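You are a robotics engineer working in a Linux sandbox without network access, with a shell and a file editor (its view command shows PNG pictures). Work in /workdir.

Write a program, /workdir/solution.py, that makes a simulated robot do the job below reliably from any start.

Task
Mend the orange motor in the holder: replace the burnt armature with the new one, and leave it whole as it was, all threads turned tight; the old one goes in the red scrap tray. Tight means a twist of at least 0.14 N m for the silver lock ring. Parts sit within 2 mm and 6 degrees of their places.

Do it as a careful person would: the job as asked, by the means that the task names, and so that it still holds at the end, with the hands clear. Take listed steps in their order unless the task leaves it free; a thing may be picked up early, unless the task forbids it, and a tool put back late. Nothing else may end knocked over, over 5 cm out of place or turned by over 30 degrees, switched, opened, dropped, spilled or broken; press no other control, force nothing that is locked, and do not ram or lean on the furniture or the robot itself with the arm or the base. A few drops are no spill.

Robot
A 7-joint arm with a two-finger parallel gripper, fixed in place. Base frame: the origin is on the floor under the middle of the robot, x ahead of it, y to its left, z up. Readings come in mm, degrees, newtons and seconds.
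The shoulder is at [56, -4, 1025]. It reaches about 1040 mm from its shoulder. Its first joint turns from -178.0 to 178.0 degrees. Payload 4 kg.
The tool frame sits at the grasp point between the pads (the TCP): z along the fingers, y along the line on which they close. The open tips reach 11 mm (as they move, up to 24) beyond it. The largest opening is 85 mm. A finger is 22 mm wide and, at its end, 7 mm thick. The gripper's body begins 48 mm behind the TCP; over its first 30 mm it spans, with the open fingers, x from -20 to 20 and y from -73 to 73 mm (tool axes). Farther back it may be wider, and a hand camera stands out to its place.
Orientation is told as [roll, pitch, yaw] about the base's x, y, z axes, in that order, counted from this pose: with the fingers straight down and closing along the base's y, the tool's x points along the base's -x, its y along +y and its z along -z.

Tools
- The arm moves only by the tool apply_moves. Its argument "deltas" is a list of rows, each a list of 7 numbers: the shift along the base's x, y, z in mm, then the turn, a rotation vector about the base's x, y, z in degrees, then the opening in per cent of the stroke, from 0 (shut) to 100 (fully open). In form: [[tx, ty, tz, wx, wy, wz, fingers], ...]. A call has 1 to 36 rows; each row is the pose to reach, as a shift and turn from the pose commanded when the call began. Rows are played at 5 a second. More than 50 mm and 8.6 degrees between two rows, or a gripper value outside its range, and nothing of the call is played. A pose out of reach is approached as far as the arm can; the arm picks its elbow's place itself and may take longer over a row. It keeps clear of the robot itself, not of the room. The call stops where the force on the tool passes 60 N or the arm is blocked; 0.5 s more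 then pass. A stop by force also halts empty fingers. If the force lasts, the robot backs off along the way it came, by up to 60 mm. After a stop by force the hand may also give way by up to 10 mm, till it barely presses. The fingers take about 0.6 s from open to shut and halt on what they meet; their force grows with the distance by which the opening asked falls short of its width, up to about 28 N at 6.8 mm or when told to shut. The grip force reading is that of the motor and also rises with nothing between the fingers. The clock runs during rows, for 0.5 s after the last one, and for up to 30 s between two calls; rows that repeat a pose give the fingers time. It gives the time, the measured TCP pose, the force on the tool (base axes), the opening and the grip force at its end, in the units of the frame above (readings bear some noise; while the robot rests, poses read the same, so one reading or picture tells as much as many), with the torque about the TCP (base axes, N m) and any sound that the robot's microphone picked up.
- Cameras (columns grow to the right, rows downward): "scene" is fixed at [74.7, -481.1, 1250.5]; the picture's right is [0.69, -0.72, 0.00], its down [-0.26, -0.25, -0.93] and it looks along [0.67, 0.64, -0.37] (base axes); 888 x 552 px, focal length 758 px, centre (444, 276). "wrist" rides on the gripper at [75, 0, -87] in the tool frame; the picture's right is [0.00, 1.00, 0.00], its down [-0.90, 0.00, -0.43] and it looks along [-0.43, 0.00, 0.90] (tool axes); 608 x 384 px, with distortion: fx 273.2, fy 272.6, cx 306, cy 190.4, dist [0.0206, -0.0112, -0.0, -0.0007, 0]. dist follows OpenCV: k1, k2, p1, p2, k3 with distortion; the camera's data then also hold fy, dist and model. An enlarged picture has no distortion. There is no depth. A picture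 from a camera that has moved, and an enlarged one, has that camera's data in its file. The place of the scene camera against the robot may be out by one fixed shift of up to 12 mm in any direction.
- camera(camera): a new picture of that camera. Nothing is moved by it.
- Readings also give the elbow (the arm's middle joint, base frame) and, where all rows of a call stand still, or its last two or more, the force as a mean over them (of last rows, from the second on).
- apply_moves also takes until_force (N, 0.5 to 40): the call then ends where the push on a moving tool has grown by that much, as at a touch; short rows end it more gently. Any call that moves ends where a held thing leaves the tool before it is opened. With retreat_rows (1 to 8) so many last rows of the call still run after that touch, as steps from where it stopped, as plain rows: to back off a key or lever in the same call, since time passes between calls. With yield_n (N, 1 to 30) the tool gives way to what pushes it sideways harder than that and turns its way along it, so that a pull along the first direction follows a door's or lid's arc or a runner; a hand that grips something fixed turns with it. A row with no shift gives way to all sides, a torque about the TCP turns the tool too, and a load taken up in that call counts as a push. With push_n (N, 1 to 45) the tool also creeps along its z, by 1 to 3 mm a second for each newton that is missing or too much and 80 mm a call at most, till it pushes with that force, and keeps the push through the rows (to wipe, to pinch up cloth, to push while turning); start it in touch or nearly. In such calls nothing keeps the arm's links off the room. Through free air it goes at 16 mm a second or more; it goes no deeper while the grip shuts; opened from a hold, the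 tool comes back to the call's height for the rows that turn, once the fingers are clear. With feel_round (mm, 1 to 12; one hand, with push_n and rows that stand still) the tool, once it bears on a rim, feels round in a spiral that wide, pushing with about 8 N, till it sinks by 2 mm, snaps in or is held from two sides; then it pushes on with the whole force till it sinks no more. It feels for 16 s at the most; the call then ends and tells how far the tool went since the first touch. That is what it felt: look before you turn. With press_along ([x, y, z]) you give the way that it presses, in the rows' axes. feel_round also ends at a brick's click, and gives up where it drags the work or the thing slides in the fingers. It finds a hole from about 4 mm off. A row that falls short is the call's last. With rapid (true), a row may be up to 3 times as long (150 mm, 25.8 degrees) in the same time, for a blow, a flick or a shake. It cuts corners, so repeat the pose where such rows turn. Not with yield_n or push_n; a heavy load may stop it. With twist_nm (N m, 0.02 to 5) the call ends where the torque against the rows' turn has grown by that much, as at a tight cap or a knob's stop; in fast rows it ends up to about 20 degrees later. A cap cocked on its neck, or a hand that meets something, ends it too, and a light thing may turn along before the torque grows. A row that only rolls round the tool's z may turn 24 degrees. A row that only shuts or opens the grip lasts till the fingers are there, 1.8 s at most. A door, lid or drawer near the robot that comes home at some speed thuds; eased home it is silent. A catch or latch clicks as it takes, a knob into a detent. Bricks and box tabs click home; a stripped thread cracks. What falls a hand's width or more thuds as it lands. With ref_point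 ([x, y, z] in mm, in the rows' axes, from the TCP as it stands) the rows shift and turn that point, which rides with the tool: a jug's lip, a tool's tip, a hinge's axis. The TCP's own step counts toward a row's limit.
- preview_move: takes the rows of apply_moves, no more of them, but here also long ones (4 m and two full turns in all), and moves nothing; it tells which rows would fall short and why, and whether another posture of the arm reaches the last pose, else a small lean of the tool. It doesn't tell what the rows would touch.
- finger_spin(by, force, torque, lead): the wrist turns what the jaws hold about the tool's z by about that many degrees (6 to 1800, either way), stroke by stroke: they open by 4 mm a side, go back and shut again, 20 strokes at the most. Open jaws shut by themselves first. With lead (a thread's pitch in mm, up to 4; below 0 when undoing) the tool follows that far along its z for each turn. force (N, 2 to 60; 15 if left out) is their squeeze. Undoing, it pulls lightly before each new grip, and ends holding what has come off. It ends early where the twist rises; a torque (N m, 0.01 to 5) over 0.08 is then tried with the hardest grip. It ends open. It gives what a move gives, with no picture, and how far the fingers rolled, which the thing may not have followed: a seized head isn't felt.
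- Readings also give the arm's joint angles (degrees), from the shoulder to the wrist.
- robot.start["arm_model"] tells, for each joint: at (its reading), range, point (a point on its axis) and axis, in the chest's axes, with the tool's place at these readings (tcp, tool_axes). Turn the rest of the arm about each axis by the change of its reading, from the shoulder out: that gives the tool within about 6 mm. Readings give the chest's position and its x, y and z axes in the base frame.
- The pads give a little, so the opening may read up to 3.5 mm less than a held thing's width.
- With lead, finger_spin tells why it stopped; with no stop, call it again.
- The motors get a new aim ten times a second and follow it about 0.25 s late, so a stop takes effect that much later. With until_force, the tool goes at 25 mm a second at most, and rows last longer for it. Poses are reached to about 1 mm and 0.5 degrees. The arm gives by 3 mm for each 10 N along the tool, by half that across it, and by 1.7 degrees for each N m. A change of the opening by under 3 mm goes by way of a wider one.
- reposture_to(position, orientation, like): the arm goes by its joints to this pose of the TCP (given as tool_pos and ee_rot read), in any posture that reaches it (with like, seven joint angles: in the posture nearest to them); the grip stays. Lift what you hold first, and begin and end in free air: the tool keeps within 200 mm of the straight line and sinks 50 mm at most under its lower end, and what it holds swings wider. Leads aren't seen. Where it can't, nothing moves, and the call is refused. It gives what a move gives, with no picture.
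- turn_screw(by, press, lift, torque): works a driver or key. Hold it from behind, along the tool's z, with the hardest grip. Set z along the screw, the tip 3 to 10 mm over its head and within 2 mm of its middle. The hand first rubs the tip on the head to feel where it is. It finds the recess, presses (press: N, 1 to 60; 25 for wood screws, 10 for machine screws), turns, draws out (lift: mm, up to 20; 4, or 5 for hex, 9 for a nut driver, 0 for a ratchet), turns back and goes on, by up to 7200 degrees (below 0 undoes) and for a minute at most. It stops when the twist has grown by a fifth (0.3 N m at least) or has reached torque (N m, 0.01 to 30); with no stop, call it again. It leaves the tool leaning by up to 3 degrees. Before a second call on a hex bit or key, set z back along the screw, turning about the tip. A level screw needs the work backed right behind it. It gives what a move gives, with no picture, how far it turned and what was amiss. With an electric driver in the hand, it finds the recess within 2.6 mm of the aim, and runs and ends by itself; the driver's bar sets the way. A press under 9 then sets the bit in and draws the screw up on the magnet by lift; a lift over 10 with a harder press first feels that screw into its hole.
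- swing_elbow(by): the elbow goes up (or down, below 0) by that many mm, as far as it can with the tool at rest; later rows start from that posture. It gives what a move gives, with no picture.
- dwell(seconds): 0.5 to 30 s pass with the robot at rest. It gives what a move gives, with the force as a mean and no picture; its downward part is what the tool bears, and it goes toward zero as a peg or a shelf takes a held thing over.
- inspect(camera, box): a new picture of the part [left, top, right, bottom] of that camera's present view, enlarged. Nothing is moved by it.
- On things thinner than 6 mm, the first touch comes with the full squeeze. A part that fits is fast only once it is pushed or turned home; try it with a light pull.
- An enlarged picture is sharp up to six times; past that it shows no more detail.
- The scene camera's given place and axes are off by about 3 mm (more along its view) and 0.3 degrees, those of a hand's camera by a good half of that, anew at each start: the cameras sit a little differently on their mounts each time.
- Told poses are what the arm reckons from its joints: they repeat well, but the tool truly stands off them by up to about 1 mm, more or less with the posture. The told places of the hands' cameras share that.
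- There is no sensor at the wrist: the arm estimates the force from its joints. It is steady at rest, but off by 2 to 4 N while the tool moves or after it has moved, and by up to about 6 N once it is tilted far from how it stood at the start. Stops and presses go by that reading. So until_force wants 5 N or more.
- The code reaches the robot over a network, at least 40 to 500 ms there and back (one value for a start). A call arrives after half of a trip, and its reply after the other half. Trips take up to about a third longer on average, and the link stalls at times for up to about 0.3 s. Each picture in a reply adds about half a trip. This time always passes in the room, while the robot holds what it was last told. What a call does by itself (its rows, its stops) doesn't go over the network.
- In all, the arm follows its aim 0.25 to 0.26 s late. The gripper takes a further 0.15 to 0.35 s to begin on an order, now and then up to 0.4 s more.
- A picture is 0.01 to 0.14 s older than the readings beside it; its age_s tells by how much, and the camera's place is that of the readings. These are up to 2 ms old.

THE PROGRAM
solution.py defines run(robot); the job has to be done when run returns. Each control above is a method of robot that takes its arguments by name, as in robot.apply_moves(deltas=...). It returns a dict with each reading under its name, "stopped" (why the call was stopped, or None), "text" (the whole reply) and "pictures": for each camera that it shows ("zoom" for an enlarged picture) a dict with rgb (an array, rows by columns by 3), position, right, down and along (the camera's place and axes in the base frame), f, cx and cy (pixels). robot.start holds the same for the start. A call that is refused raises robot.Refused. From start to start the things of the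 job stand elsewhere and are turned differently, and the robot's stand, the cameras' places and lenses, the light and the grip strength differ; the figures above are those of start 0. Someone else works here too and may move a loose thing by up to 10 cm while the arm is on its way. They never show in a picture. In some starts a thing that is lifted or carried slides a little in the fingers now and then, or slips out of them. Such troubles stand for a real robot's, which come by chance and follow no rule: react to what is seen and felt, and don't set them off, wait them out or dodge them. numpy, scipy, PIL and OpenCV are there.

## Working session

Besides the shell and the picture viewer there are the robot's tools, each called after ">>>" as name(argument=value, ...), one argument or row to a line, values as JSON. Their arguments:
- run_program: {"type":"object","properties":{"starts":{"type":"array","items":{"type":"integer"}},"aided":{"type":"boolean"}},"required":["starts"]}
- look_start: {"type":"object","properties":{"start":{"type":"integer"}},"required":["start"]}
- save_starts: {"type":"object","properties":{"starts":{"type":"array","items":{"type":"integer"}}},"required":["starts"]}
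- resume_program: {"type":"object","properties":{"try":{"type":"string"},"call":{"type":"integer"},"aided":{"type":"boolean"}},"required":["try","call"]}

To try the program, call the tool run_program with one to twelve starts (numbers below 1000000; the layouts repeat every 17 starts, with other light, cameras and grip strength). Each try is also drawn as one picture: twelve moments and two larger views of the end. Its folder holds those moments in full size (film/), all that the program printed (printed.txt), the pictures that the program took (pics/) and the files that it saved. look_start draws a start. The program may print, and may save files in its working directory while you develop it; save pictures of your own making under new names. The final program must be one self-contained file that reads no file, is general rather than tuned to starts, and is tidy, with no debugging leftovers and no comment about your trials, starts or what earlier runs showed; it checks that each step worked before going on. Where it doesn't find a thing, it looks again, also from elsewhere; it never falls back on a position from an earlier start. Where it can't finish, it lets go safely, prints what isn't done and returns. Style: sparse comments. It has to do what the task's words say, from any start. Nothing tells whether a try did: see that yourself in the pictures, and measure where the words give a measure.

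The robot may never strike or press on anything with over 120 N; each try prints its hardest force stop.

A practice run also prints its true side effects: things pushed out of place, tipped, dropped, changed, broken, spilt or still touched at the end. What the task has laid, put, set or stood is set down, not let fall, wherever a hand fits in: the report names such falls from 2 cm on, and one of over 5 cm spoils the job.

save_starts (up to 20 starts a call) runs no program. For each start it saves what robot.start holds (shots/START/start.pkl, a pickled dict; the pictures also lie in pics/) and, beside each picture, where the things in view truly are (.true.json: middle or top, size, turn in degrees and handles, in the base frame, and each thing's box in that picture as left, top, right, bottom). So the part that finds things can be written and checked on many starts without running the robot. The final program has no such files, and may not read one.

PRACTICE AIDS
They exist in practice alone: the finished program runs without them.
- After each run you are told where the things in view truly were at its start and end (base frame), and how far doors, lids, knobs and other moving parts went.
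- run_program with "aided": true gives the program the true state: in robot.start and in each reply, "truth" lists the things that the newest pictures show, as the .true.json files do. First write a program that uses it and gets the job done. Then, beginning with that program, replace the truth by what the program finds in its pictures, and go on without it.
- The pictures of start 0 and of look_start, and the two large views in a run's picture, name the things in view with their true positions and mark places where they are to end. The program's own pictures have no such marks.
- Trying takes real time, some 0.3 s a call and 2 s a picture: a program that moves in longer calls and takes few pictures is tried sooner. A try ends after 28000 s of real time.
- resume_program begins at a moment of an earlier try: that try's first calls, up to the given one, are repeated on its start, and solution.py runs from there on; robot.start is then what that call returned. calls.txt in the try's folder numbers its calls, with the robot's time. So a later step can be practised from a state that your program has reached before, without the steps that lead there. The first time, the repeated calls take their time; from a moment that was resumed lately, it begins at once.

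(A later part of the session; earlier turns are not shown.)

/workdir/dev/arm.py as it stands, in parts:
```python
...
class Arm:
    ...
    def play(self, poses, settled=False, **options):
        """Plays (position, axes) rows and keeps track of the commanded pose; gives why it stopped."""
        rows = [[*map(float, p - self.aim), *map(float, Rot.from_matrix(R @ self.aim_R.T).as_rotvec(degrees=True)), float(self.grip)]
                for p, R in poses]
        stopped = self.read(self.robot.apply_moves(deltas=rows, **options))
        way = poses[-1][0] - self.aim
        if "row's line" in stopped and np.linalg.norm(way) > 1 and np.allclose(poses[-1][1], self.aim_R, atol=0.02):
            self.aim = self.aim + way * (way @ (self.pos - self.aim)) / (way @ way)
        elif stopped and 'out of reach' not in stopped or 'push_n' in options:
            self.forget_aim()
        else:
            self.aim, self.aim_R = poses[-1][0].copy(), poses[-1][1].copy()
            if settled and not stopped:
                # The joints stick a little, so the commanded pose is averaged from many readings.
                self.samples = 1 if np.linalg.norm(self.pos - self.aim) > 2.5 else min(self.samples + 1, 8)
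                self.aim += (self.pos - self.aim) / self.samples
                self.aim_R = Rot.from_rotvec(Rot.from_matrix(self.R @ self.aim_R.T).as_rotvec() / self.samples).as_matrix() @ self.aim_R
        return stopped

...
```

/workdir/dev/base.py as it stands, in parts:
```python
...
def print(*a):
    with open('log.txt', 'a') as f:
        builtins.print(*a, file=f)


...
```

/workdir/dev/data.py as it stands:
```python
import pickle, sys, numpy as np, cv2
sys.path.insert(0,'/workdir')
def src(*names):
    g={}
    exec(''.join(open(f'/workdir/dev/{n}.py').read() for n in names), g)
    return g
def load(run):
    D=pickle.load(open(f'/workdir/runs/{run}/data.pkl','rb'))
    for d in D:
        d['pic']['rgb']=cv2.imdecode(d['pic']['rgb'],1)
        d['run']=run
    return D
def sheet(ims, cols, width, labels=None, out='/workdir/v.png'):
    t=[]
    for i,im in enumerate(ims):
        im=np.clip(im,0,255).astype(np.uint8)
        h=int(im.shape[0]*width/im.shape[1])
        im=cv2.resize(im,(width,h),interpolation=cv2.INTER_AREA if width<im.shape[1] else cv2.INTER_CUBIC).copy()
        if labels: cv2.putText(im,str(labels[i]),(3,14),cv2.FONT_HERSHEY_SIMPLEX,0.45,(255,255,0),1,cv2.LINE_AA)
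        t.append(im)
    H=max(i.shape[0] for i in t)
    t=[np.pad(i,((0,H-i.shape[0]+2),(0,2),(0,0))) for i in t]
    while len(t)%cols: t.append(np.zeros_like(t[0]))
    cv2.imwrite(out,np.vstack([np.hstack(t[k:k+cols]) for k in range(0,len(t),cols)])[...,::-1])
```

```bash
cd /workdir; ls runs/017_start14 runs/017_start14/film | head -50; cut -c1-230 runs/017_start14/log.txt | grep -v 'apply_moves travel\|apply_moves rise' | sed -e 's/ rot=\[[^]]*\]//' -e 's/apply_moves/mv/' | head -190
```

```text
runs/017_start14:
calls.txt
data.pkl
film
film.png
log.txt
pics
printed.txt
snap.pkl
solution.py

runs/017_start14/film:
00_0s.png
01_17s.png
02_34s.png
03_58s.png
04_175s.png
05_211s.png
06_248s.png
07_294s.png
08_349s.png
09_433s.png
10_509s.png
11_663s.png
0 t=0.0 start  [None] pos=[422.8, 180.8, 1088.9] F=[0.0, 0.0, 0.0] w=85.2 q7=142.1 MOVED new armature [663.0, -37.0, 802.0] yaw -69.0 tilt 0 MOVED end bell [580.0, 5.0, 851.0] yaw -90.0 tilt 0 MOVED lock ring [
1 t=5.0 mv overlook<find_motor [None] pos=[450.5, 34.3, 1060.1] F=[0.0, 1.1, 0.7] w=85.2 q7=49.7 MOVED block [663.0, -37.0, 770.0] yaw -61.0 tilt 0 MOVED tray [560.0, -230.0, 772.0] yaw -93.0 tilt
2 t=7.3 mv overlook<find_motor [None] pos=[457.8, -4.7, 1052.2] F=[0.4, 1.8, 0.2] w=85.2 q7=3.6
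3 t= camera overlook<find_motor [None]
4 t=8.9 mv overlook<find_motor [None] pos=[450.3, -66.8, 1051.7] F=[0.2, 1.6, -0.2] w=85.2 q7=22.5
5 t= camera overlook<find_motor [None]
6 t=10.6 mv overlook<survey [None] pos=[449.8, -107.5, 1052.0] F=[0.6, 0.9, 0.7] w=85.2 q7=31.8
7 t= camera overlook<survey [None]
8 t=12.6 mv overlook<survey [None] pos=[447.9, 22.5, 1052.5] F=[0.4, 0.8, 0.3] w=85.2 q7=-0.8
9 t= camera overlook<survey [None]
11 t= inspect calibrate [None] MOVED burnt armature [580.0, 5.0, 829.0] yaw -90.0 tilt 0
13 t= inspect calibrate [None] MOVED spacer [580.0, 5.0, 852.0] yaw -90.0 tilt 0
16 t= inspect calibrate [None]
18 t= inspect calibrate [None]
21 t= inspect calibrate [None]
24 t= inspect calibrate [None]
27 t= inspect calibrate [None]
   > solve_mount [] [[580.79, 5.4, 861.41], [0.87, 1.56, -0.09, 0.04, 0.06, 0.1], 0.18]
   > free_spot ['spacer'] [[600.79, -94.6], 241.03]
30 t= camera spot_is_bare<feel_bench<calibrate [None]
   > spot_is_bare [] True
31 t=43.3 mv feel_bench<calibrate [None] pos=[600.8, -95.0, 792.8] F=[0.3, 0.6, 0.2] w=0.0 q7=48.7
32 t=46.3 mv feel_bench<calibrate [None] pos=[601.3, -94.9, 784.2] F=[0.9, -0.2, 2.2] w=0.0 q7=48.4 !! stopped in row 12: TOUCH
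   > solve_mount [] [[580.79, 5.4, 862.76], [0.87, 1.56, -1.41, 0.04, 0.06, 0.1], 0.18]
36 t= inspect see_in_motor<undo_ring [lock ring]
   > fit_outline ['lock ring'] [[580.41, 5.77, 835.35], 0.44]
   > see_in_motor ['lock ring'] 0.07
38 t=58.2 mv over_ring<undo_ring [lock ring] pos=[580.7, 5.4, 854.1] F=[0.5, 0.8, 2.6] w=64.0 q7=-10.9
39 t=128.8 finger_spin undo_ring [lock ring] pos=[580.1, 5.5, 856.9] F=[0.5, 1.0, -0.1] w=65.2 q7=166.1 !! fingers rolled: -741.0 | strokes: 6 MOVED lock ring [580.0, 5.0, 842.0] yaw -68.0 tilt 0
40 t=165.6 finger_spin undo_ring [lock ring] pos=[579.7, 5.6, 863.0] F=[1.2, -0.1, -1.3] w=44.0 q7=167.2 !! fingers rolled: -360.0 | strokes: 3 | stopped: it has come off its thread and is still held MOVED lo
41 t= inspect see_held<undo_ring [lock ring]
   > fit_held lock ring shift [1.42, -0.09, -1.85] pitch -1.03 match 0.67
   > grip_depth [] 10.55
42 t=169.5 mv undo_ring [lock ring] pos=[580.6, 5.5, 905.2] F=[0.7, 0.2, -0.1] w=44.0 q7=169.5 HELD lock ring [0.7, -0.2, 14.2] tilt 0
   > free_spot ['lock ring'] [[580.79, -94.6], 91.03]
45 t= camera spot_is_bare<park<remove [lock ring]
   > spot_is_bare [] True
46 t= inspect see_held<park<remove [lock ring]
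   > fit_held lock ring shift [-0.26, -0.42, 0.2] pitch -0.4 match 0.88
47 t=185.3 mv park<remove [lock ring] pos=[580.3, -95.9, 797.4] F=[1.1, 0.0, 2.4] w=44.0 q7=-66.6 HELD lock ring [0.1, 0.3, 14.4] tilt 1
48 t=188.5 mv lower_to<park<remove [lock ring] pos=[580.9, -95.7, 781.9] F=[-0.3, -0.3, 3.1] w=44.0 q7=-66.2 !! stopped in row 13: TOUCH HELD lock ring [0.3, -0.1, 14.9] tilt 1
   > lower_to [] 0.46
49 t=190.2 mv let_go<park<remove [lock ring] pos=[580.9, -95.7, 781.8] F=[-0.4, -0.1, 3.1] w=58.4 q7=-66.2 MOVED lock ring [580.0, -96.0, 765.0] yaw 3.0 tilt 0
50 t=192.2 mv let_go<park<remove [lock ring] pos=[580.2, -96.0, 803.2] F=[1.6, -1.9, -0.6] w=58.0 q7=-66.6
51 t= inspect see_on_bench<park<remove [lock ring]
   > fit_outline ['lock ring'] [[580.94, -96.1, 760.27], 0.66]
55 t= inspect see_in_motor<remove [end bell]
   > fit_outline ['end bell'] [[580.71, 5.47, 840.57], 0.79]
   > see_in_motor ['end bell'] 0.3
56 t=201.3 mv take_from_motor<remove [end bell] pos=[580.6, 5.2, 895.1] F=[0.6, -0.6, 2.1] w=46.0 q7=-2.4
57 t=203.0 mv take_from_motor<remove [end bell] pos=[581.0, 5.4, 874.8] F=[0.7, -0.8, 1.4] w=46.0 q7=-2.5
58 t=204.8 mv close_on<take_from_motor<remove [end bell] pos=[580.9, 5.6, 867.0] F=[-0.2, -0.3, 1.8] w=46.0 q7=-2.5
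59 t=206.5 mv close_on<take_from_motor<remove [end bell] pos=[580.9, 5.5, 866.9] F=[0.0, 0.2, 1.0] w=30.0 q7=-2.2
   > free_spot ['end bell'] [[650.79, 65.4], 211.03]
62 t= camera spot_is_bare<park<remove [end bell] MOVED brush plate [580.0, 5.0, 843.0] yaw -90.0 tilt 0
   > spot_is_bare [] True
63 t= inspect see_held<park<remove [end bell]
   > fit_held end bell shift [0.83, 0.53, 0.12] pitch -0.49 match 1.02
64 t=217.8 mv park<remove [end bell] pos=[651.9, 66.3, 803.1] F=[0.6, -0.4, 1.3] w=30.0 q7=18.1 HELD end bell [-2.2, 0.1, 16.1] tilt 0
65 t=221.3 mv lower_to<park<remove [end bell] pos=[651.5, 66.1, 786.9] F=[1.0, 1.1, 2.3] w=30.0 q7=18.0 !! stopped in row 14: TOUCH HELD end bell [-1.7, 0.2, 15.9] tilt 0
   > lower_to [] 0.13
66 t=222.9 mv let_go<park<remove [end bell] pos=[651.6, 66.1, 786.9] F=[0.8, 1.1, 2.3] w=44.0 q7=18.0
67 t=225.4 mv let_go<park<remove [end bell] pos=[651.4, 66.1, 818.1] F=[0.6, -0.8, 0.6] w=44.0 q7=18.3
68 t= inspect see_on_bench<park<remove [end bell]
   > fit_outline ['end bell'] [[651.31, 65.32, 760.27], 0.83]
72 t= inspect see_in_motor<remove [spacer]
   > fit_outline ['spacer'] [[580.64, 5.55, 847.97], 0.57]
   > see_in_motor ['spacer'] -0.3
73 t=232.8 mv take_from_motor<remove [spacer] pos=[581.0, 5.3, 895.3] F=[-0.4, -0.7, 1.9] w=28.1 q7=-1.5
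74 t=234.2 mv take_from_motor<remove [spacer] pos=[581.0, 5.2, 881.5] F=[0.5, -1.5, 1.5] w=28.1 q7=-1.6
75 t=236.0 mv close_on<take_from_motor<remove [spacer] pos=[580.9, 5.1, 873.6] F=[1.1, -0.4, 1.7] w=28.1 q7=-1.6
76 t=237.8 mv close_on<take_from_motor<remove [spacer] pos=[580.9, 5.0, 873.6] F=[2.0, 0.1, 1.5] w=12.0 q7=-1.6
   > free_spot ['spacer'] [[520.79, -74.6], 181.03]
79 t= camera spot_is_bare<park<remove [spacer]
   > spot_is_bare [] True
80 t= inspect see_held<park<remove [spacer]
   > fit_held spacer shift [-0.0, 0.22, -0.26] pitch -0.38 match 0.92
81 t=248.5 mv park<remove [spacer] pos=[520.9, -74.2, 801.9] F=[0.7, -1.1, 0.6] w=12.0 q7=7.8 HELD spacer [-0.9, -0.2, 20.9] tilt 0
82 t=251.9 mv lower_to<park<remove [spacer] pos=[521.0, -74.7, 785.4] F=[0.3, -0.9, 2.4] w=12.0 q7=7.8 !! stopped in row 14: TOUCH HELD spacer [-1.0, 0.3, 21.4] tilt 0
   > lower_to [] -0.46
83 t=253.5 mv let_go<park<remove [spacer] pos=[521.1, -74.7, 785.5] F=[0.3, -0.9, 2.2] w=26.0 q7=7.8
84 t=255.6 mv let_go<park<remove [spacer] pos=[521.1, -74.6, 804.1] F=[0.6, 0.0, -1.5] w=26.0 q7=7.9
85 t= inspect see_on_bench<park<remove [spacer]
   > fit_outline ['spacer'] [[520.94, -74.83, 760.27], 0.73]
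89 t= inspect see_in_motor<remove [brush plate]
   > fit_outline ['brush plate'] [[581.24, 5.32, 837.75], 0.58]
   > tower_heading [] 90.0
   > see_in_motor ['brush plate'] 0.08
90 t=262.8 mv take_from_motor<remove [brush plate] pos=[580.7, 5.4, 895.4] F=[1.0, -1.4, 1.5] w=38.8 q7=-2.1
91 t=264.4 mv take_from_motor<remove [brush plate] pos=[580.6, 5.4, 872.4] F=[0.8, -1.6, 1.2] w=38.8 q7=-2.2
92 t=266.2 mv close_on<take_from_motor<remove [brush plate] pos=[580.8, 5.4, 865.2] F=[1.4, -0.6, 2.1] w=38.8 q7=-2.2
93 t=267.9 mv close_on<take_from_motor<remove [brush plate] pos=[580.8, 5.4, 865.2] F=[0.2, -1.0, 1.6] w=22.8 q7=-2.6
   > free_spot ['brush plate'] [[650.79, -124.6], 211.03]
96 t= camera spot_is_bare<park<remove [brush plate]
   > spot_is_bare [] True
97 t= inspect see_held<park<remove [brush plate]
   > fit_held brush plate shift [0.1, 0.37, -2.86] pitch -0.05 match 0.97
98 t=279.3 mv park<remove [brush plate] pos=[650.9, -124.3, 807.0] F=[0.8, -0.8, 1.2] w=22.8 q7=37.3 HELD brush plate [-1.2, 0.1, 25.0] tilt 0
99 t=283.1 mv lower_to<park<remove [brush plate] pos=[650.9, -124.7, 790.1] F=[-0.2, 0.4, 0.2] w=22.8 q7=37.2 !! stopped in row 15: TOUCH HELD brush plate [-1.0, -0.2, 25.1] tilt 0
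   > lower_to [] -0.56
100 t=284.7 mv let_go<park<remove [brush plate] pos=[651.0, -124.6, 790.1] F=[-0.2, 0.4, -0.1] w=37.2 q7=37.2
101 t=286.7 mv let_go<park<remove [brush plate] pos=[650.4, -124.6, 808.7] F=[1.0, -0.3, -0.3] w=37.2 q7=37.4
102 t= inspect see_on_bench<park<remove [brush plate]
   > fit_outline ['brush plate'] [[651.24, -125.13, 760.27], 0.73]
   > tower_heading [] 120.0
104 t=292.3 mv overlook<survey<discard [brush plate] pos=[452.5, -107.3, 1052.0] F=[0.3, 0.2, -0.7] w=85.2 q7=31.3
105 t= camera overlook<survey<discard [brush plate]
106 t=294.4 mv overlook<survey<discard [brush plate] pos=[450.6, 23.7, 1052.3] F=[-0.4, -0.6, 0.7] w=85.2 q7=-1.2
107 t= camera overlook<survey<discard [brush plate]
110 t= inspect see_in_motor<discard [burnt armature]
   > fit_outline ['burnt armature'] [[580.94, 5.4, 792.2], 0.42]
   > see_in_motor ['burnt armature'] -0.07
111 t=299.9 mv take_from_motor<discard [burnt armature] pos=[580.6, 5.0, 895.4] F=[0.7, -0.8, 1.0] w=24.0 q7=-11.9
112 t=301.5 mv take_from_motor<discard [burnt armature] pos=[581.1, 5.6, 873.0] F=[2.4, -1.5, 0.0] w=24.0 q7=-12.4
113 t=303.4 mv close_on<take_from_motor<discard [burnt armature] pos=[580.6, 5.1, 865.4] F=[0.7, -0.5, 2.9] w=24.0 q7=-12.5
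114 t=305.0 mv close_on<take_from_motor<discard [burnt armature] pos=[580.7, 5.0, 865.5] F=[1.3, -0.4, 2.6] w=7.6 q7=-12.6
117 t= camera scrap<discard [burnt armature]
118 t=314.5 mv scrap<discard [burnt armature] pos=[562.2, -197.0, 927.5] F=[1.7, 0.0, -1.2] w=7.6 q7=-109.7 HELD burnt armature [-0.5, -0.2, 36.5] tilt 42
119 t=316.7 mv scrap<discard [burnt armature] pos=[562.0, -197.3, 850.1] F=[1.5, -0.5, -0.1] w=7.6 q7=-115.9 HELD burnt armature [-1.2, -0.4, 36.8] tilt 42
120 t=321.3 mv scrap<discard [burnt armature] pos=[562.0, -196.9, 800.6] F=[2.2, 0.5, 3.1] w=7.6 q7=-119.6 HELD burnt armature [7.1, 0.4, 34.2] tilt 73
121 t=322.9 mv scrap<discard [burnt armature] pos=[562.4, -197.5, 800.4] F=[1.8, 0.5, 1.2] w=23.6 q7=-119.6 MOVED burnt armature [560.0, -222.0, 775.0] yaw 177.0 tilt 90
122 t=324.8 mv scrap<discard [burnt armature] pos=[562.7, -180.3, 844.2] F=[1.8, 0.5, -1.3] w=23.6 q7=-117.9
124 t=331.1 mv overlook<survey<burnt_is_in_tray<discard [burnt armature] pos=[452.6, -107.3, 1052.5] F=[0.1, -0.1, -1.1] w=85.2 q7=31.4
125 t= camera overlook<survey<burnt_is_in_tray<discard [burnt armature]
126 t=333.1 mv overlook<survey<burnt_is_in_tray<discard [burnt armature] pos=[450.2, 23.0, 1051.7] F=[-0.5, -0.5, 0.8] w=85.2 q7=-2.8
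127 t= camera overlook<survey<burnt_is_in_tray<discard [burnt armature]
   > burnt_is_in_tray [] True
   > choose_grasp ['new armature'] [176.93, 0]
129 t= inspect see_on_bench<take_from_bench<install [new armature]
   > fit_outline ['new armature'] [[664.32, -36.5, 766.27], 0.48]
130 t=338.7 mv take_from_bench<install [new armature] pos=[664.1, -36.8, 877.7] F=[0.8, -1.1, 0.3] w=23.6 q7=-2.5
131 t= inspect see_on_bench<take_from_bench<install [new armature]
   > fit_outline ['new armature'] [[664.55, -36.35, 766.27], 0.48]
132 t=340.3 mv take_from_bench<install [new armature] pos=[664.5, -36.8, 874.1] F=[0.9, -0.9, 1.7] w=23.6 q7=-2.5
133 t=343.9 mv close_on<take_from_bench<install [new armature] pos=[664.6, -36.3, 839.0] F=[0.8, 0.0, 1.3] w=23.6 q7=-2.7
134 t=345.8 mv close_on<take_from_bench<install [new armature] pos=[664.5, -36.2, 839.3] F=[0.7, -0.2, 1.1] w=7.6 q7=-2.9
135 t=347.4 mv take_from_bench<install [new armature] pos=[664.8, -36.2, 859.6] F=[1.0, -0.8, -1.8] w=7.6 q7=-2.7 HELD new armature [-0.7, -0.2, 36.6] tilt 0
138 t= inspect see_held<fit_in<install [new armature]
   > fit_held new armature shift [-0.73, 0.02, -0.58] pitch 1.28 match 0.91
139 t=354.4 mv fit_in<install [new armature] pos=[580.1, 5.2, 917.9] F=[0.5, -1.3, 0.7] w=7.6 q7=-3.5 HELD new armature [-1.0, 0.2, 36.9] tilt 1
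140 t=362.2 mv lower_to<fit_in<install [new armature] pos=[580.4, 5.5, 865.2] F=[0.4, 0.6, 4.0] w=7.6 q7=-3.9 HELD new armature [-1.3, 0.4, 36.2] tilt 2
141 t=363.2 mv lower_to<fit_in<install [new armature] pos=[580.9, 5.3, 865.3] F=[-0.1, -0.2, 7.3] w=7.6 q7=-3.9 HELD new armature [-0.8, 0.2, 36.3] tilt 1
   > lower_to [] -0.58
142 t=365.2 mv let_go<fit_in<install [new armature] pos=[580.8, 5.2, 865.3] F=[0.2, 0.0, 1.3] w=21.2 q7=-3.9
143 t=367.9 mv let_go<fit_in<install [new armature] pos=[580.6, 5.9, 898.4] F=[-0.4, -0.9, -1.1] w=21.2 q7=-3.6
145 t= inspect see_in_motor<install [new armature]
   > fit_outline ['new armature'] [[581.39, 5.55, 792.2], 0.47]
   > see_in_motor ['new armature'] -0.07
   > choose_grasp ['brush plate'] [210.0, 0]
148 t= inspect see_on_bench<take_from_bench<install [brush plate]
   > fit_outline ['brush plate'] [[651.09, -124.9, 760.27], 0.81]
   > tower_heading [] 121.0
149 t=376.4 mv take_from_bench<install [brush plate] pos=[650.9, -124.9, 808.4] F=[1.1, -1.6, 0.2] w=38.8 q7=34.7
150 t= inspect see_on_bench<take_from_bench<install [brush plate]
   > fit_outline ['brush plate'] [[651.24, -125.05, 760.27], 0.75]
   > tower_heading [] 121.0
151 t=377.9 mv take_from_bench<install [brush plate] pos=[651.1, -124.8, 804.6] F=[1.5, -1.1, 0.2] w=38.8 q7=35.5
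152 t=380.4 mv close_on<take_from_bench<install [brush plate] pos=[651.2, -124.8, 787.3] F=[1.6, -0.4, 0.6] w=38.8 q7=35.3
153 t=382.0 mv close_on<take_from_bench<install [brush plate] pos=[651.3, -124.7, 787.6] F=[1.2, 0.1, 1.6] w=22.8 q7=35.6
154 t=383.6 mv take_from_bench<install [brush plate] pos=[650.9, -125.1, 808.0] F=[1.1, -0.6, -1.7] w=22.8 q7=35.9 HELD brush plate [-1.2, 0.3, 23.0] tilt 0
157 t= inspect see_held<fit_in<install [brush plate]
   > fit_held brush plate shift [-0.41, 0.04, 0.38] pitch 0.78 match 0.99
158 t=391.5 mv fit_in<install [brush plate] pos=[580.8, 5.2, 897.0] F=[1.0, -0.5, 1.4] w=22.8 q7=-3.6 HELD brush plate [-0.8, 0.2, 23.0] tilt 0
159 t=397.0 mv lower_to<fit_in<install [brush plate] pos=[580.8, 5.2, 865.1] F=[0.0, -0.3, 1.2] w=22.8 q7=-3.8 !! stopped in row 24: TOUCH HELD brush plate [-0.8, 0.2, 22.1] tilt 0
   > lower_to [] 0.48
160 t=398.7 mv let_go<fit_in<install [brush plate] pos=[580.9, 5.2, 865.1] F=[0.4, -0.3, 1.4] w=37.2 q7=-3.8
161 t=400.7 mv let_go<fit_in<install [brush plate] pos=[580.6, 5.1, 884.3] F=[1.8, 0.2, -1.3] w=37.2 q7=-3.7
163 t= inspect see_in_motor<install [brush plate]
   > fit_outline ['brush plate'] [[581.16, 5.32, 837.97], 0.66]
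   > tower_heading [] 91.0
   > see_in_motor ['brush plate'] 0.3
   > choose_grasp ['spacer'] [186.34, 0]
166 t= inspect see_on_bench<take_from_bench<install [spacer]
   > fit_outline ['spacer'] [[520.71, -74.9, 760.27], 0.73]
167 t=408.8 mv take_from_bench<install [spacer] pos=[520.6, -75.4, 806.3] F=[0.6, -0.6, 0.5] w=28.1 q7=10.6
168 t= inspect see_on_bench<take_from_bench<install [spacer]
   > fit_outline ['spacer'] [[520.64, -74.68, 760.27], 0.73]
169 t=410.3 mv take_from_bench<install [spacer] pos=[520.4, -74.7, 802.7] F=[1.9, -1.0, 0.6] w=28.1 q7=10.5
170 t=412.7 mv close_on<take_from_bench<install [spacer] pos=[521.2, -74.8, 785.4] F=[2.2, -1.5, 1.0] w=28.1 q7=10.3
171 t=414.3 mv close_on<take_from_bench<install [spacer] pos=[521.2, -74.9, 785.4] F=[1.9, -1.1, 1.4] w=12.0 q7=10.3
172 t=416.0 mv take_from_bench<install [spacer] pos=[520.8, -74.8, 805.6] F=[1.3, -1.7, -1.4] w=12.0 q7=10.6 HELD spacer [-0.8, 0.1, 20.6] tilt 0
175 t= inspect see_held<fit_in<install [spacer]
   > fit_held spacer shift [-0.24, 0.12, -0.33] pitch 0.37 match 0.93
176 t=423.2 mv fit_in<install [spacer] pos=[581.2, 5.4, 895.4] F=[1.2, -0.1, 1.7] w=12.0 q7=-2.5 HELD spacer [-1.2, 0.4, 21.4] tilt 0
177 t=427.5 mv lower_to<fit_in<install [spacer] pos=[581.6, 5.2, 873.3] F=[0.6, -0.9, 2.0] w=12.0 q7=-2.6 !! stopped in row 17: TOUCH HELD spacer [-1.6, 0.2, 21.3] tilt 0
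   > lower_to [] -0.43
178 t=429.1 mv let_go<fit_in<install [spacer] pos=[581.6, 5.2, 873.3] F=[0.6, -0.8, 1.9] w=26.0 q7=-2.6
179 t=431.1 mv let_go<fit_in<install [spacer] pos=[581.3, 5.4, 891.8] F=[1.2, -1.3, -0.6] w=26.0 q7=-2.5
181 t= inspect see_in_motor<install [spacer]
   > fit_outline ['spacer'] [[580.64, 5.47, 848.12], 0.55]
```

```bash
cd /workdir; grep -n 'leaflet' runs/017_start14/log.txt | sed -e 's/.*\(MOVED leaflet [^M]*\).*/\1/' | head; grep -n 'leaflet' runs/017_start14/log.txt | cut -c1-200; echo; tail -n 22 runs/017_start14/log.txt | cut -c1-300; for s in 11 13; do echo == $s; grep -n 'MOVED tray\|MOVED leaflet\|MOVED block' runs/017_start$s/log.txt | cut -c1-140;  tail -n 16 runs/017_start$s/log.txt | cut -c1-300; done
```

```text
MOVED leaflet [583.0, 374.0, 893.0] yaw -93.0 tilt 0
MOVED leaflet [584.0, 378.0, 893.0] yaw -93.0 tilt 0
1:0 t=0.0 start  [None] pos=[422.8, 180.8, 1088.9] rot=[0.0, 0.0, 0.0] F=[0.0, 0.0, 0.0] w=85.2 q7=142.1 MOVED new armature [663.0, -37.0, 802.0] yaw -69.0 tilt 0 MOVED end bell [580.0, 5.0, 851.0] ya
331:244 t=662.4 apply_moves overlook [lock ring] pos=[450.7, 3.3, 1051.9] rot=[0.0, 25.2, -179.0] F=[0.8, 1.3, 0.1] w=85.2 q7=1.8 MOVED leaflet [584.0, 378.0, 893.0] yaw -93.0 tilt 0

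229 t=517.7 apply_moves let_go<fit_in<install [lock ring] pos=[578.2, 5.3, 860.8] rot=[-0.1, 8.9, -178.8] F=[0.6, -0.1, 0.7] w=58.4 q7=-8.2
230 t=519.7 apply_moves let_go<fit_in<install [lock ring] pos=[578.9, 5.1, 882.0] rot=[-0.1, 8.9, -178.8] F=[0.3, 0.2, -1.1] w=58.4 q7=-7.6
231 t=521.3 apply_moves travel<see_in_motor<install [lock ring] pos=[580.3, 5.4, 895.6] rot=[0.1, -0.1, -179.1] F=[1.1, 0.0, -0.2] w=60.4 q7=-6.6
232 t= inspect see_in_motor<install [lock ring]
   > fit_outline ['lock ring'] [[580.79, 5.4, 837.6], 0.48]
   > see_in_motor ['lock ring'] 2.32
233 t=523.5 apply_moves travel<over_ring<tighten_ring [lock ring] pos=[581.0, 4.8, 894.9] rot=[0.1, -0.1, -179.1] F=[0.7, -0.2, 0.4] w=64.3 q7=-6.5
234 t=526.1 apply_moves over_ring<tighten_ring [lock ring] pos=[580.6, 5.3, 856.0] rot=[0.1, -0.1, -179.1] F=[0.6, -1.3, 2.2] w=64.3 q7=-7.1
235 t=593.9 finger_spin tighten_ring [lock ring] pos=[580.3, 5.3, 853.2] rot=[-0.1, -0.4, -19.4] F=[1.9, -0.7, 1.5] w=65.2 q7=-170.0 !! fingers rolled: 920.0 | strokes: 6 MOVED lock ring [580.0, 5.0, 841.0] yaw -142.0 tilt 0
236 t=637.1 finger_spin tighten_ring [lock ring] pos=[579.9, 5.3, 852.5] rot=[-0.1, 0.2, 120.3] F=[1.7, -1.4, 0.9] w=66.0 q7=-51.5 !! fingers rolled: 265.0 | strokes: 4 | stopped: the twist at the wrist rose to the torque asked for
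237 t=639.0 apply_moves tighten_ring [lock ring] pos=[580.9, 5.0, 854.7] rot=[-0.1, 0.2, 120.3] F=[1.6, -0.3, 0.6] w=64.3 q7=-51.5
238 t=652.3 finger_spin tighten_ring [lock ring] pos=[580.2, 5.0, 855.0] rot=[0.1, 0.1, 118.0] F=[1.4, 0.5, -0.6] w=65.2 q7=-53.5 !! fingers rolled: 1.0 | strokes: 2 | stopped: the twist at the wrist rose to the torque asked for
239 t=654.8 apply_moves rise<tighten_ring [lock ring] pos=[579.7, 4.6, 905.8] rot=[0.1, 0.1, 118.0] F=[2.1, 0.1, -0.8] w=68.0 q7=-54.4
240 t=657.8 apply_moves travel<see_in_motor<tighten_ring [lock ring] pos=[581.1, 5.3, 905.8] rot=[0.1, 0.0, -179.2] F=[1.3, 0.3, 0.5] w=60.0 q7=-0.1
241 t=659.2 apply_moves travel<see_in_motor<tighten_ring [lock ring] pos=[580.0, 5.4, 895.1] rot=[0.1, 0.0, -179.3] F=[1.4, -0.7, 1.2] w=60.0 q7=-0.2
242 t= inspect see_in_motor<tighten_ring [lock ring]
   > fit_outline ['lock ring'] [[580.41, 5.55, 835.57], 0.44]
   > see_in_motor ['lock ring'] 0.3
243 t=660.3 apply_moves rise<overlook [lock ring] pos=[580.7, 5.9, 905.6] rot=[0.1, 0.1, -179.2] F=[0.6, -0.2, -0.9] w=60.0 q7=-0.2
244 t=662.4 apply_moves overlook [lock ring] pos=[450.7, 3.3, 1051.9] rot=[0.0, 25.2, -179.0] F=[0.8, 1.3, 0.1] w=85.2 q7=1.8 MOVED leaflet [584.0, 378.0, 893.0] yaw -93.0 tilt 0
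245 t= camera overlook [lock ring]
DONE
== 11
1:0 t=0.0 start  [None] pos=[459.4, 17.7, 1096.0] rot=[0.0, 0.0, 0.1] F=[0.0, 0.0, 0.0] w=85.2 q7=155.5 MOVED new armature [731.0, -75.0, 80
2:1 t=5.0 apply_moves overlook<find_motor [None] pos=[520.1, 3.1, 1061.3] rot=[0.0, 19.7, -141.1] F=[1.0, -0.8, -0.1] w=85.2 q7=45.8 MOVED t
9:8 t=12.8 apply_moves overlook<survey [None] pos=[545.6, 22.6, 1052.2] rot=[0.0, 25.1, -179.5] F=[0.1, 1.7, 0.4] w=85.2 q7=-10.5 MOVED leaf
231 t=536.9 apply_moves travel<over_ring<tighten_ring [lock ring] pos=[679.6, 4.6, 894.9] rot=[-0.1, 0.0, -179.1] F=[-0.9, 0.7, -0.8] w=64.0 q7=-3.0
232 t=539.5 apply_moves over_ring<tighten_ring [lock ring] pos=[679.5, 4.6, 855.0] rot=[-0.1, 0.0, -179.1] F=[-1.7, -0.3, -0.5] w=64.0 q7=-3.2
233 t=605.7 finger_spin tighten_ring [lock ring] pos=[679.9, 5.0, 853.6] rot=[0.4, -0.4, 0.9] F=[-1.4, 0.9, -0.3] w=64.8 q7=-160.7 !! fingers rolled: 900.0 | strokes: 6 MOVED lock ring [680.0, 5.0, 841.0] yaw 113.0 tilt 0
234 t=646.2 finger_spin tighten_ring [lock ring] pos=[679.0, 5.5, 853.6] rot=[-0.2, 0.1, 144.3] F=[-0.6, 1.6, -1.2] w=64.8 q7=-32.8 !! fingers rolled: 270.0 | strokes: 4 | stopped: the twist at the wrist rose to the torque asked for
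235 t=647.5 apply_moves tighten_ring [lock ring] pos=[679.9, 4.6, 854.9] rot=[-0.2, 0.1, 144.3] F=[-0.4, 1.2, -1.7] w=64.8 q7=-32.8
236 t=660.4 finger_spin tighten_ring [lock ring] pos=[679.8, 5.0, 855.1] rot=[-0.1, 0.1, 138.1] F=[-0.6, 1.7, -0.8] w=65.2 q7=-38.4 !! fingers rolled: 2.0 | strokes: 2 | stopped: the twist at the wrist rose to the torque asked for
237 t=662.8 apply_moves rise<tighten_ring [lock ring] pos=[679.8, 4.7, 904.9] rot=[-0.1, 0.2, 138.1] F=[-0.2, 1.4, -1.4] w=68.0 q7=-38.7
238 t=665.3 apply_moves travel<see_in_motor<tighten_ring [lock ring] pos=[679.7, 5.0, 904.9] rot=[0.0, 0.1, -179.5] F=[-1.2, 0.2, -1.3] w=60.0 q7=-0.5
239 t=666.7 apply_moves travel<see_in_motor<tighten_ring [lock ring] pos=[679.5, 4.4, 894.7] rot=[0.0, 0.1, -179.5] F=[-1.7, 0.7, 0.5] w=60.0 q7=-0.5
240 t= inspect see_in_motor<tighten_ring [lock ring]
   > fit_outline ['lock ring'] [[679.27, 4.96, 834.02], 0.41]
   > see_in_motor ['lock ring'] -0.75
241 t=667.9 apply_moves rise<overlook [lock ring] pos=[679.7, 5.3, 905.0] rot=[0.0, 0.1, -179.5] F=[1.2, 1.6, -1.2] w=60.4 q7=-0.5
242 t=670.0 apply_moves overlook [lock ring] pos=[549.8, 2.8, 1052.0] rot=[-0.2, 25.1, -179.2] F=[1.1, 1.1, -0.5] w=85.2 q7=0.7
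243 t= camera overlook [lock ring]
DONE
== 13
1:0 t=0.0 start  [None] pos=[459.0, 28.7, 1053.9] rot=[0.0, 0.0, 0.0] F=[0.0, 0.0, 0.0] w=85.2 q7=150.1 MOVED new armature [571.0, 348.0, 80
2:1 t=5.5 apply_moves overlook<find_motor [None] pos=[462.4, 410.6, 1052.2] rot=[0.0, 25.1, -134.7] F=[-2.1, 0.3, 1.0] w=85.2 q7=-12.1 MOVED
160:121 t=335.5 apply_moves scrap<discard [burnt armature] pos=[677.6, 329.0, 802.3] rot=[0.0, 42.1, 131.7] F=[-1.8, 2.2, 3.1] w=7.6 q7=-101
221 t=531.1 apply_moves travel<over_ring<tighten_ring [lock ring] pos=[548.1, 483.7, 894.8] rot=[0.1, 0.1, -135.1] F=[-0.1, 0.9, -0.2] w=64.0 q7=-2.8
222 t=533.7 apply_moves over_ring<tighten_ring [lock ring] pos=[548.1, 484.1, 855.0] rot=[0.1, 0.1, -135.1] F=[0.5, 0.5, 0.6] w=64.0 q7=-3.3
223 t=600.7 finger_spin tighten_ring [lock ring] pos=[548.0, 484.1, 853.5] rot=[0.2, -0.1, 64.2] F=[0.3, 1.0, -1.0] w=64.8 q7=-154.3 !! fingers rolled: 880.0 | strokes: 6 MOVED lock ring [548.0, 484.0, 841.0] yaw 76.0 tilt 0
224 t=642.6 finger_spin tighten_ring [lock ring] pos=[547.7, 484.1, 853.3] rot=[-0.3, -0.1, -174.1] F=[0.4, 0.1, -0.9] w=64.8 q7=-38.5 !! fingers rolled: 271.0 | strokes: 4 | stopped: the twist at the wrist rose to the torque asked for
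225 t=643.9 apply_moves tighten_ring [lock ring] pos=[548.6, 483.9, 854.2] rot=[-0.3, -0.1, -174.1] F=[0.5, -0.1, -0.8] w=64.8 q7=-38.4
226 t=656.6 finger_spin tighten_ring [lock ring] pos=[547.6, 484.1, 854.9] rot=[0.0, -0.1, -177.6] F=[-0.3, -0.1, -0.4] w=64.8 q7=-41.9 !! fingers rolled: 1.0 | strokes: 2 | stopped: the twist at the wrist rose to the torque asked for
227 t=659.1 apply_moves rise<tighten_ring [lock ring] pos=[547.6, 484.2, 904.8] rot=[0.0, -0.1, -177.7] F=[0.6, -0.8, -1.0] w=67.6 q7=-42.0
228 t=661.5 apply_moves travel<see_in_motor<tighten_ring [lock ring] pos=[548.3, 484.6, 904.4] rot=[0.1, -0.1, -135.4] F=[0.4, 0.4, -0.3] w=60.8 q7=-1.2
229 t=663.0 apply_moves travel<see_in_motor<tighten_ring [lock ring] pos=[548.0, 483.5, 894.9] rot=[0.1, -0.1, -135.4] F=[-0.1, -0.5, -0.6] w=60.8 q7=-1.2
230 t= inspect see_in_motor<tighten_ring [lock ring]
   > fit_outline ['lock ring'] [[548.64, 484.04, 835.45], 0.44]
   > see_in_motor ['lock ring'] 0.68
231 t=664.1 apply_moves rise<overlook [lock ring] pos=[547.9, 483.3, 905.0] rot=[0.1, -0.1, -135.4] F=[-0.6, 0.0, -0.8] w=60.8 q7=-1.1
232 t=666.4 apply_moves overlook [lock ring] pos=[456.1, 392.1, 1052.1] rot=[-0.1, 25.3, -135.4] F=[-0.3, -0.1, -0.5] w=85.2 q7=-2.7
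233 t= camera overlook [lock ring]
DONE
```

```bash
cd /workdir; cat > /tmp/a.py <<'E'
import sys; sys.path.insert(0,'/workdir/dev')
from data import *
D=load('017_start14')
last=None
for d in D:
    t=d['truth'].get('leaflet')
    if t is not last and t!=last:
        print(d['n'],d['where'],t)
    last=t
E
python3 /tmp/a.py; grep -n 'travel\|rise' runs/017_start14/log.txt | awk '{print}' | sed -e 's/ F=.*q7/ q7/' -e 's/apply_moves//' | cut -c1-150 | head -70
```

```text
3 overlook<find_motor {'name': 'motor leaflet', 'centre': [583.0, 374.0, 893.0], 'size': [420.0, 193.0, 265.0], 'yaw': -93.0, 'tilt': 0, 'foot_top_z': [760.0, 1025.0]}
245 overlook {'name': 'motor leaflet', 'centre': [584.0, 378.0, 893.0], 'size': [420.0, 193.0, 265.0], 'yaw': -93.0, 'tilt': 0, 'foot_top_z': [760.0, 1025.0]}
11:10 t=15.3  travel<calibrate [None] pos=[578.0, 5.7, 949.2] rot=[-0.1, 0.1, -178.9] q7=-8.8
13:12 t=17.1  travel<calibrate [None] pos=[525.2, 5.7, 910.3] rot=[-0.1, 0.1, -178.9] q7=-10.0
15:14 t=18.9  travel<calibrate [None] pos=[580.7, 7.1, 905.1] rot=[-0.1, 0.1, -178.9] q7=-9.6
16:15 t=20.4  travel<calibrate [None] pos=[580.3, 6.6, 888.5] rot=[-0.1, 0.1, -178.9] q7=-9.9
18:17 t=22.0  travel<calibrate [None] pos=[605.2, 7.4, 909.6] rot=[-0.1, 0.1, -178.9] q7=-9.0
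20:19 t=26.5  travel<calibrate [None] pos=[580.5, 6.4, 904.7] rot=[0.2, -0.2, -69.0] q7=84.5
21:20 t=27.9  travel<calibrate [None] pos=[580.4, 7.4, 888.0] rot=[0.2, -0.2, -69.0] q7=83.6
23:22 t=29.2  rise<travel<calibrate [None] pos=[580.4, 6.3, 905.6] rot=[0.2, -0.2, -69.0] q7=84.6
24:23 t=32.4  travel<calibrate [None] pos=[580.2, 6.7, 919.8] rot=[0.1, 0.0, 0.9] q7=146.6
26:25 t=34.0  travel<calibrate [None] pos=[580.4, 6.9, 905.3] rot=[0.1, 0.0, 0.9] q7=145.9
27:26 t=35.5  travel<calibrate [None] pos=[580.7, 6.7, 887.9] rot=[0.0, 0.0, 0.9] q7=145.1
31:28 t=36.8  rise<travel<feel_bench<calibrate [None] pos=[580.4, 6.7, 904.5] rot=[0.1, 0.0, 0.9] q7=146.0
32:29 t=41.2  travel<feel_bench<calibrate [None] pos=[601.0, -94.4, 903.9] rot=[0.1, -0.1, -119.1] q7=52.1
38:33 t=49.2  rise<travel<see_in_motor<undo_ring [lock ring] pos=[600.8, -94.6, 905.1] rot=[0.1, -0.1, -119.1] q7=53.0
39:34 t=52.0  travel<see_in_motor<undo_ring [lock ring] pos=[580.6, 5.2, 905.7] rot=[-0.1, 0.1, -178.8] q7=-9.9
40:35 t=53.4  travel<see_in_motor<undo_ring [lock ring] pos=[580.7, 5.3, 894.8] rot=[-0.1, 0.1, -178.8] q7=-10.0
44:37 t=55.6  travel<over_ring<undo_ring [lock ring] pos=[580.7, 5.2, 894.9] rot=[-0.1, 0.1, -178.8] q7=-10.0
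53:43 t=174.6  travel<park<remove [lock ring] pos=[580.4, -51.3, 906.5] rot=[0.0, 0.0, -142.6] q7=35.6 HELD lock ring [0.7, 0.1, 14.5] tilt 1
54:44 t=179.2  travel<park<remove [lock ring] pos=[580.9, -95.7, 906.2] rot=[0.0, -0.1, 91.1] q7=-68.4 HELD lock ring [0.3, -0.1, 14.2] tilt 1
66:52 t=195.0  rise<travel<see_in_motor<remove [end bell] pos=[580.2, -95.5, 906.1] rot=[-0.1, 0.0, 91.0] q7=-68.9
67:53 t=198.8  travel<see_in_motor<remove [end bell] pos=[580.3, 5.4, 906.0] rot=[0.3, 0.0, -178.9] q7=-2.3
68:54 t=200.2  travel<see_in_motor<remove [end bell] pos=[580.5, 5.2, 895.0] rot=[0.3, 0.0, -178.9] q7=-2.4
76:60 t=208.9  rise<take_from_motor<remove [end bell] pos=[580.5, 5.3, 908.3] rot=[-0.1, -0.3, -178.9] q7=-1.9 HELD end bell [-1.4, 0.3, 15.3] tilt 0
78:61 t=211.4  travel<park<remove [end bell] pos=[650.6, 65.3, 908.3] rot=[0.0, -0.4, -149.1] q7=19.2 HELD end bell [-1.9, 0.3, 15.3] tilt 0
90:69 t=228.0  rise<travel<see_in_motor<remove [spacer] pos=[651.0, 66.2, 906.0] rot=[0.0, -0.3, -149.1] q7=19.3
91:70 t=230.2  travel<see_in_motor<remove [spacer] pos=[581.0, 5.3, 905.5] rot=[-0.1, 0.1, -178.8] q7=-1.5
92:71 t=231.6  travel<see_in_motor<remove [spacer] pos=[581.0, 5.3, 895.3] rot=[-0.1, 0.1, -178.8] q7=-1.5
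100:77 t=239.9  rise<take_from_motor<remove [spacer] pos=[580.8, 5.5, 907.0] rot=[-0.1, 0.1, -178.8] q7=-1.4 HELD spacer [-0.8, 0.5, 21.0] tilt 0
102:78 t=242.4  travel<park<remove [spacer] pos=[520.8, -74.5, 907.0] rot=[-0.1, 0.1, -178.8] q7=8.5 HELD spacer [-0.8, 0.5, 22.0] tilt 0
114:86 t=258.3  rise<travel<see_in_motor<remove [brush plate] pos=[520.7, -74.3, 905.5] rot=[-0.1, 0.1, -178.8] q7=8.6
115:87 t=260.2  travel<see_in_motor<remove [brush plate] pos=[580.8, 5.2, 905.3] rot=[-0.1, 0.1, -178.8] q7=-1.2
116:88 t=261.6  travel<see_in_motor<remove [brush plate] pos=[580.7, 5.2, 895.5] rot=[-0.1, 0.1, -178.8] q7=-1.3
125:94 t=270.3  rise<take_from_motor<remove [brush plate] pos=[580.9, 5.2, 909.5] rot=[-0.1, 0.1, 179.7] q7=-2.4 HELD brush plate [-0.9, 0.2, 22.5] ti
127:95 t=273.4  travel<park<remove [brush plate] pos=[650.8, -124.3, 908.8] rot=[0.1, 0.1, -149.2] q7=38.2 HELD brush plate [-1.1, 0.1, 24.8] tilt 0
140:103 t=289.5  rise<overlook<survey<discard [brush plate] pos=[651.0, -124.4, 905.9] rot=[0.1, 0.2, -149.2] q7=38.3
145:108 t=297.3  travel<see_in_motor<discard [burnt armature] pos=[580.3, 5.1, 905.2] rot=[0.0, 0.1, -179.0] q7=-11.6
146:109 t=298.8  travel<see_in_motor<discard [burnt armature] pos=[580.6, 5.0, 895.4] rot=[0.0, 0.1, -179.0] q7=-11.9
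154:115 t=308.2  rise<take_from_motor<discard [burnt armature] pos=[580.9, 5.3, 927.6] rot=[0.0, 0.1, -179.0] q7=-10.7 HELD burnt armature [-1.0, 0.3,
155:116 t=312.1  travel<scrap<discard [burnt armature] pos=[562.4, -197.1, 927.2] rot=[-0.1, -0.2, 86.9] q7=-70.3 HELD burnt armature [-1.0, -0.5, 36.
162:123 t=326.6  rise<overlook<survey<burnt_is_in_tray<discard [burnt armature] pos=[562.9, -180.2, 906.2] rot=[-0.2, 41.9, 86.6] q7=-112.5
169:128 t=336.4  travel<take_from_bench<install [new armature] pos=[660.6, -36.5, 905.7] rot=[-0.2, 0.1, 176.9] q7=-2.4
179:136 t=349.2  rise<travel<fit_in<install [new armature] pos=[664.9, -36.5, 927.6] rot=[0.1, -0.1, 176.9] q7=-2.2 HELD new armature [-1.9, -0.5, 36.
180:137 t=351.6  travel<fit_in<install [new armature] pos=[581.4, 5.6, 927.1] rot=[0.0, -0.6, -179.1] q7=-3.4 HELD new armature [-1.0, 0.6, 37.1] tilt
189:144 t=370.0  travel<see_in_motor<install [new armature] pos=[580.8, 5.3, 895.3] rot=[0.1, -0.2, -179.1] q7=-3.6
194:146 t=371.2  rise<travel<take_from_bench<install [brush plate] pos=[580.2, 5.2, 905.1] rot=[0.1, -0.2, -179.1] q7=-3.5
195:147 t=373.4  travel<take_from_bench<install [brush plate] pos=[650.7, -125.1, 906.0] rot=[0.1, 0.0, -150.1] q7=35.7
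207:155 t=386.0  rise<travel<fit_in<install [brush plate] pos=[651.0, -124.4, 908.7] rot=[0.1, 0.0, -148.8] q7=37.1 HELD brush plate [-1.2, -0.0, 22.7
208:156 t=389.0  travel<fit_in<install [brush plate] pos=[580.6, 5.2, 909.3] rot=[0.1, 0.1, -179.8] q7=-3.5 HELD brush plate [-1.6, 0.2, 22.3] tilt 0
216:162 t=402.6  travel<see_in_motor<install [brush plate] pos=[580.9, 5.6, 895.1] rot=[0.1, 0.2, -178.9] q7=-2.9
222:164 t=403.8  rise<travel<take_from_bench<install [spacer] pos=[581.0, 5.8, 906.0] rot=[0.1, 0.2, -178.9] q7=-2.8
223:165 t=405.6  travel<take_from_bench<install [spacer] pos=[520.7, -74.9, 905.7] rot=[0.1, -0.2, -173.5] q7=11.8
233:173 t=418.4  rise<travel<fit_in<install [spacer] pos=[520.7, -74.6, 907.4] rot=[0.1, -0.1, -173.5] q7=11.9 HELD spacer [-0.7, 0.3, 21.4] tilt 0
234:174 t=420.8  travel<fit_in<install [spacer] pos=[581.3, 5.9, 906.4] rot=[-0.1, -0.1, -179.1] q7=-2.5 HELD spacer [-1.3, -0.1, 21.4] tilt 0
242:180 t=433.1  travel<see_in_motor<install [spacer] pos=[581.1, 5.3, 895.2] rot=[-0.1, -0.1, -179.1] q7=-2.4
247:182 t=434.2  rise<travel<take_from_bench<install [end bell] pos=[580.8, 5.4, 905.9] rot=[-0.1, 0.0, -179.1] q7=-2.4
248:183 t=436.0  travel<take_from_bench<install [end bell] pos=[651.2, 65.3, 905.0] rot=[0.0, -0.1, -173.2] q7=-2.3
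254:187 t=441.8  rise<overlook<survey<search<install [end bell] pos=[651.3, 65.1, 905.9] rot=[0.0, -0.1, -173.2] q7=-2.2
260:192 t=450.2  travel<search<install [end bell] pos=[679.1, 111.2, 905.2] rot=[-0.1, 11.9, -169.3] q7=-10.4
264:194 t=452.7  travel<take_from_bench<install [end bell] pos=[717.8, 118.5, 905.7] rot=[0.0, 0.0, -169.5] q7=-4.4
274:202 t=466.1  rise<travel<fit_in<install [end bell] pos=[717.8, 118.7, 907.8] rot=[0.0, 0.0, -169.4] q7=-4.0 HELD end bell [-0.9, 0.5, 15.8] tilt 0
275:203 t=469.4  travel<fit_in<install [end bell] pos=[580.6, 5.4, 908.0] rot=[0.0, 0.2, -179.1] q7=-7.3 HELD end bell [-0.7, 0.4, 15.0] tilt 0
283:209 t=483.2  travel<see_in_motor<install [end bell] pos=[580.8, 5.3, 895.0] rot=[0.0, 0.1, -179.1] q7=-7.4
288:211 t=484.3  rise<travel<take_from_bench<install [lock ring] pos=[580.9, 5.2, 905.4] rot=[0.0, 0.2, -179.1] q7=-7.1
289:212 t=487.1  travel<take_from_bench<install [lock ring] pos=[580.2, -95.8, 905.6] rot=[-0.2, 0.0, 125.3] q7=-43.4
299:220 t=500.2  rise<travel<fit_in<install [lock ring] pos=[580.9, -96.5, 905.6] rot=[-0.2, 0.0, 124.9] q7=-43.8 HELD lock ring [-0.9, 0.5, 17.6] til
300:221 t=503.1  travel<fit_in<install [lock ring] pos=[581.0, 6.0, 905.3] rot=[0.2, -0.1, -178.8] q7=-6.5 HELD lock ring [-1.0, -0.1, 17.3] tilt 0
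314:231 t=521.3  travel<see_in_motor<install [lock ring] pos=[580.3, 5.4, 895.6] rot=[0.1, -0.1, -179.1] q7=-6.6
318:233 t=523.5  travel<over_ring<tighten_ring [lock ring] pos=[581.0, 4.8, 894.9] rot=[0.1, -0.1, -179.1] q7=-6.5
324:239 t=654.8  rise<tighten_ring [lock ring] pos=[579.7, 4.6, 905.8] rot=[0.1, 0.1, 118.0] q7=-54.4
325:240 t=657.8  travel<see_in_motor<tighten_ring [lock ring] pos=[581.1, 5.3, 905.8] rot=[0.1, 0.0, -179.2] q7=-0.1
```

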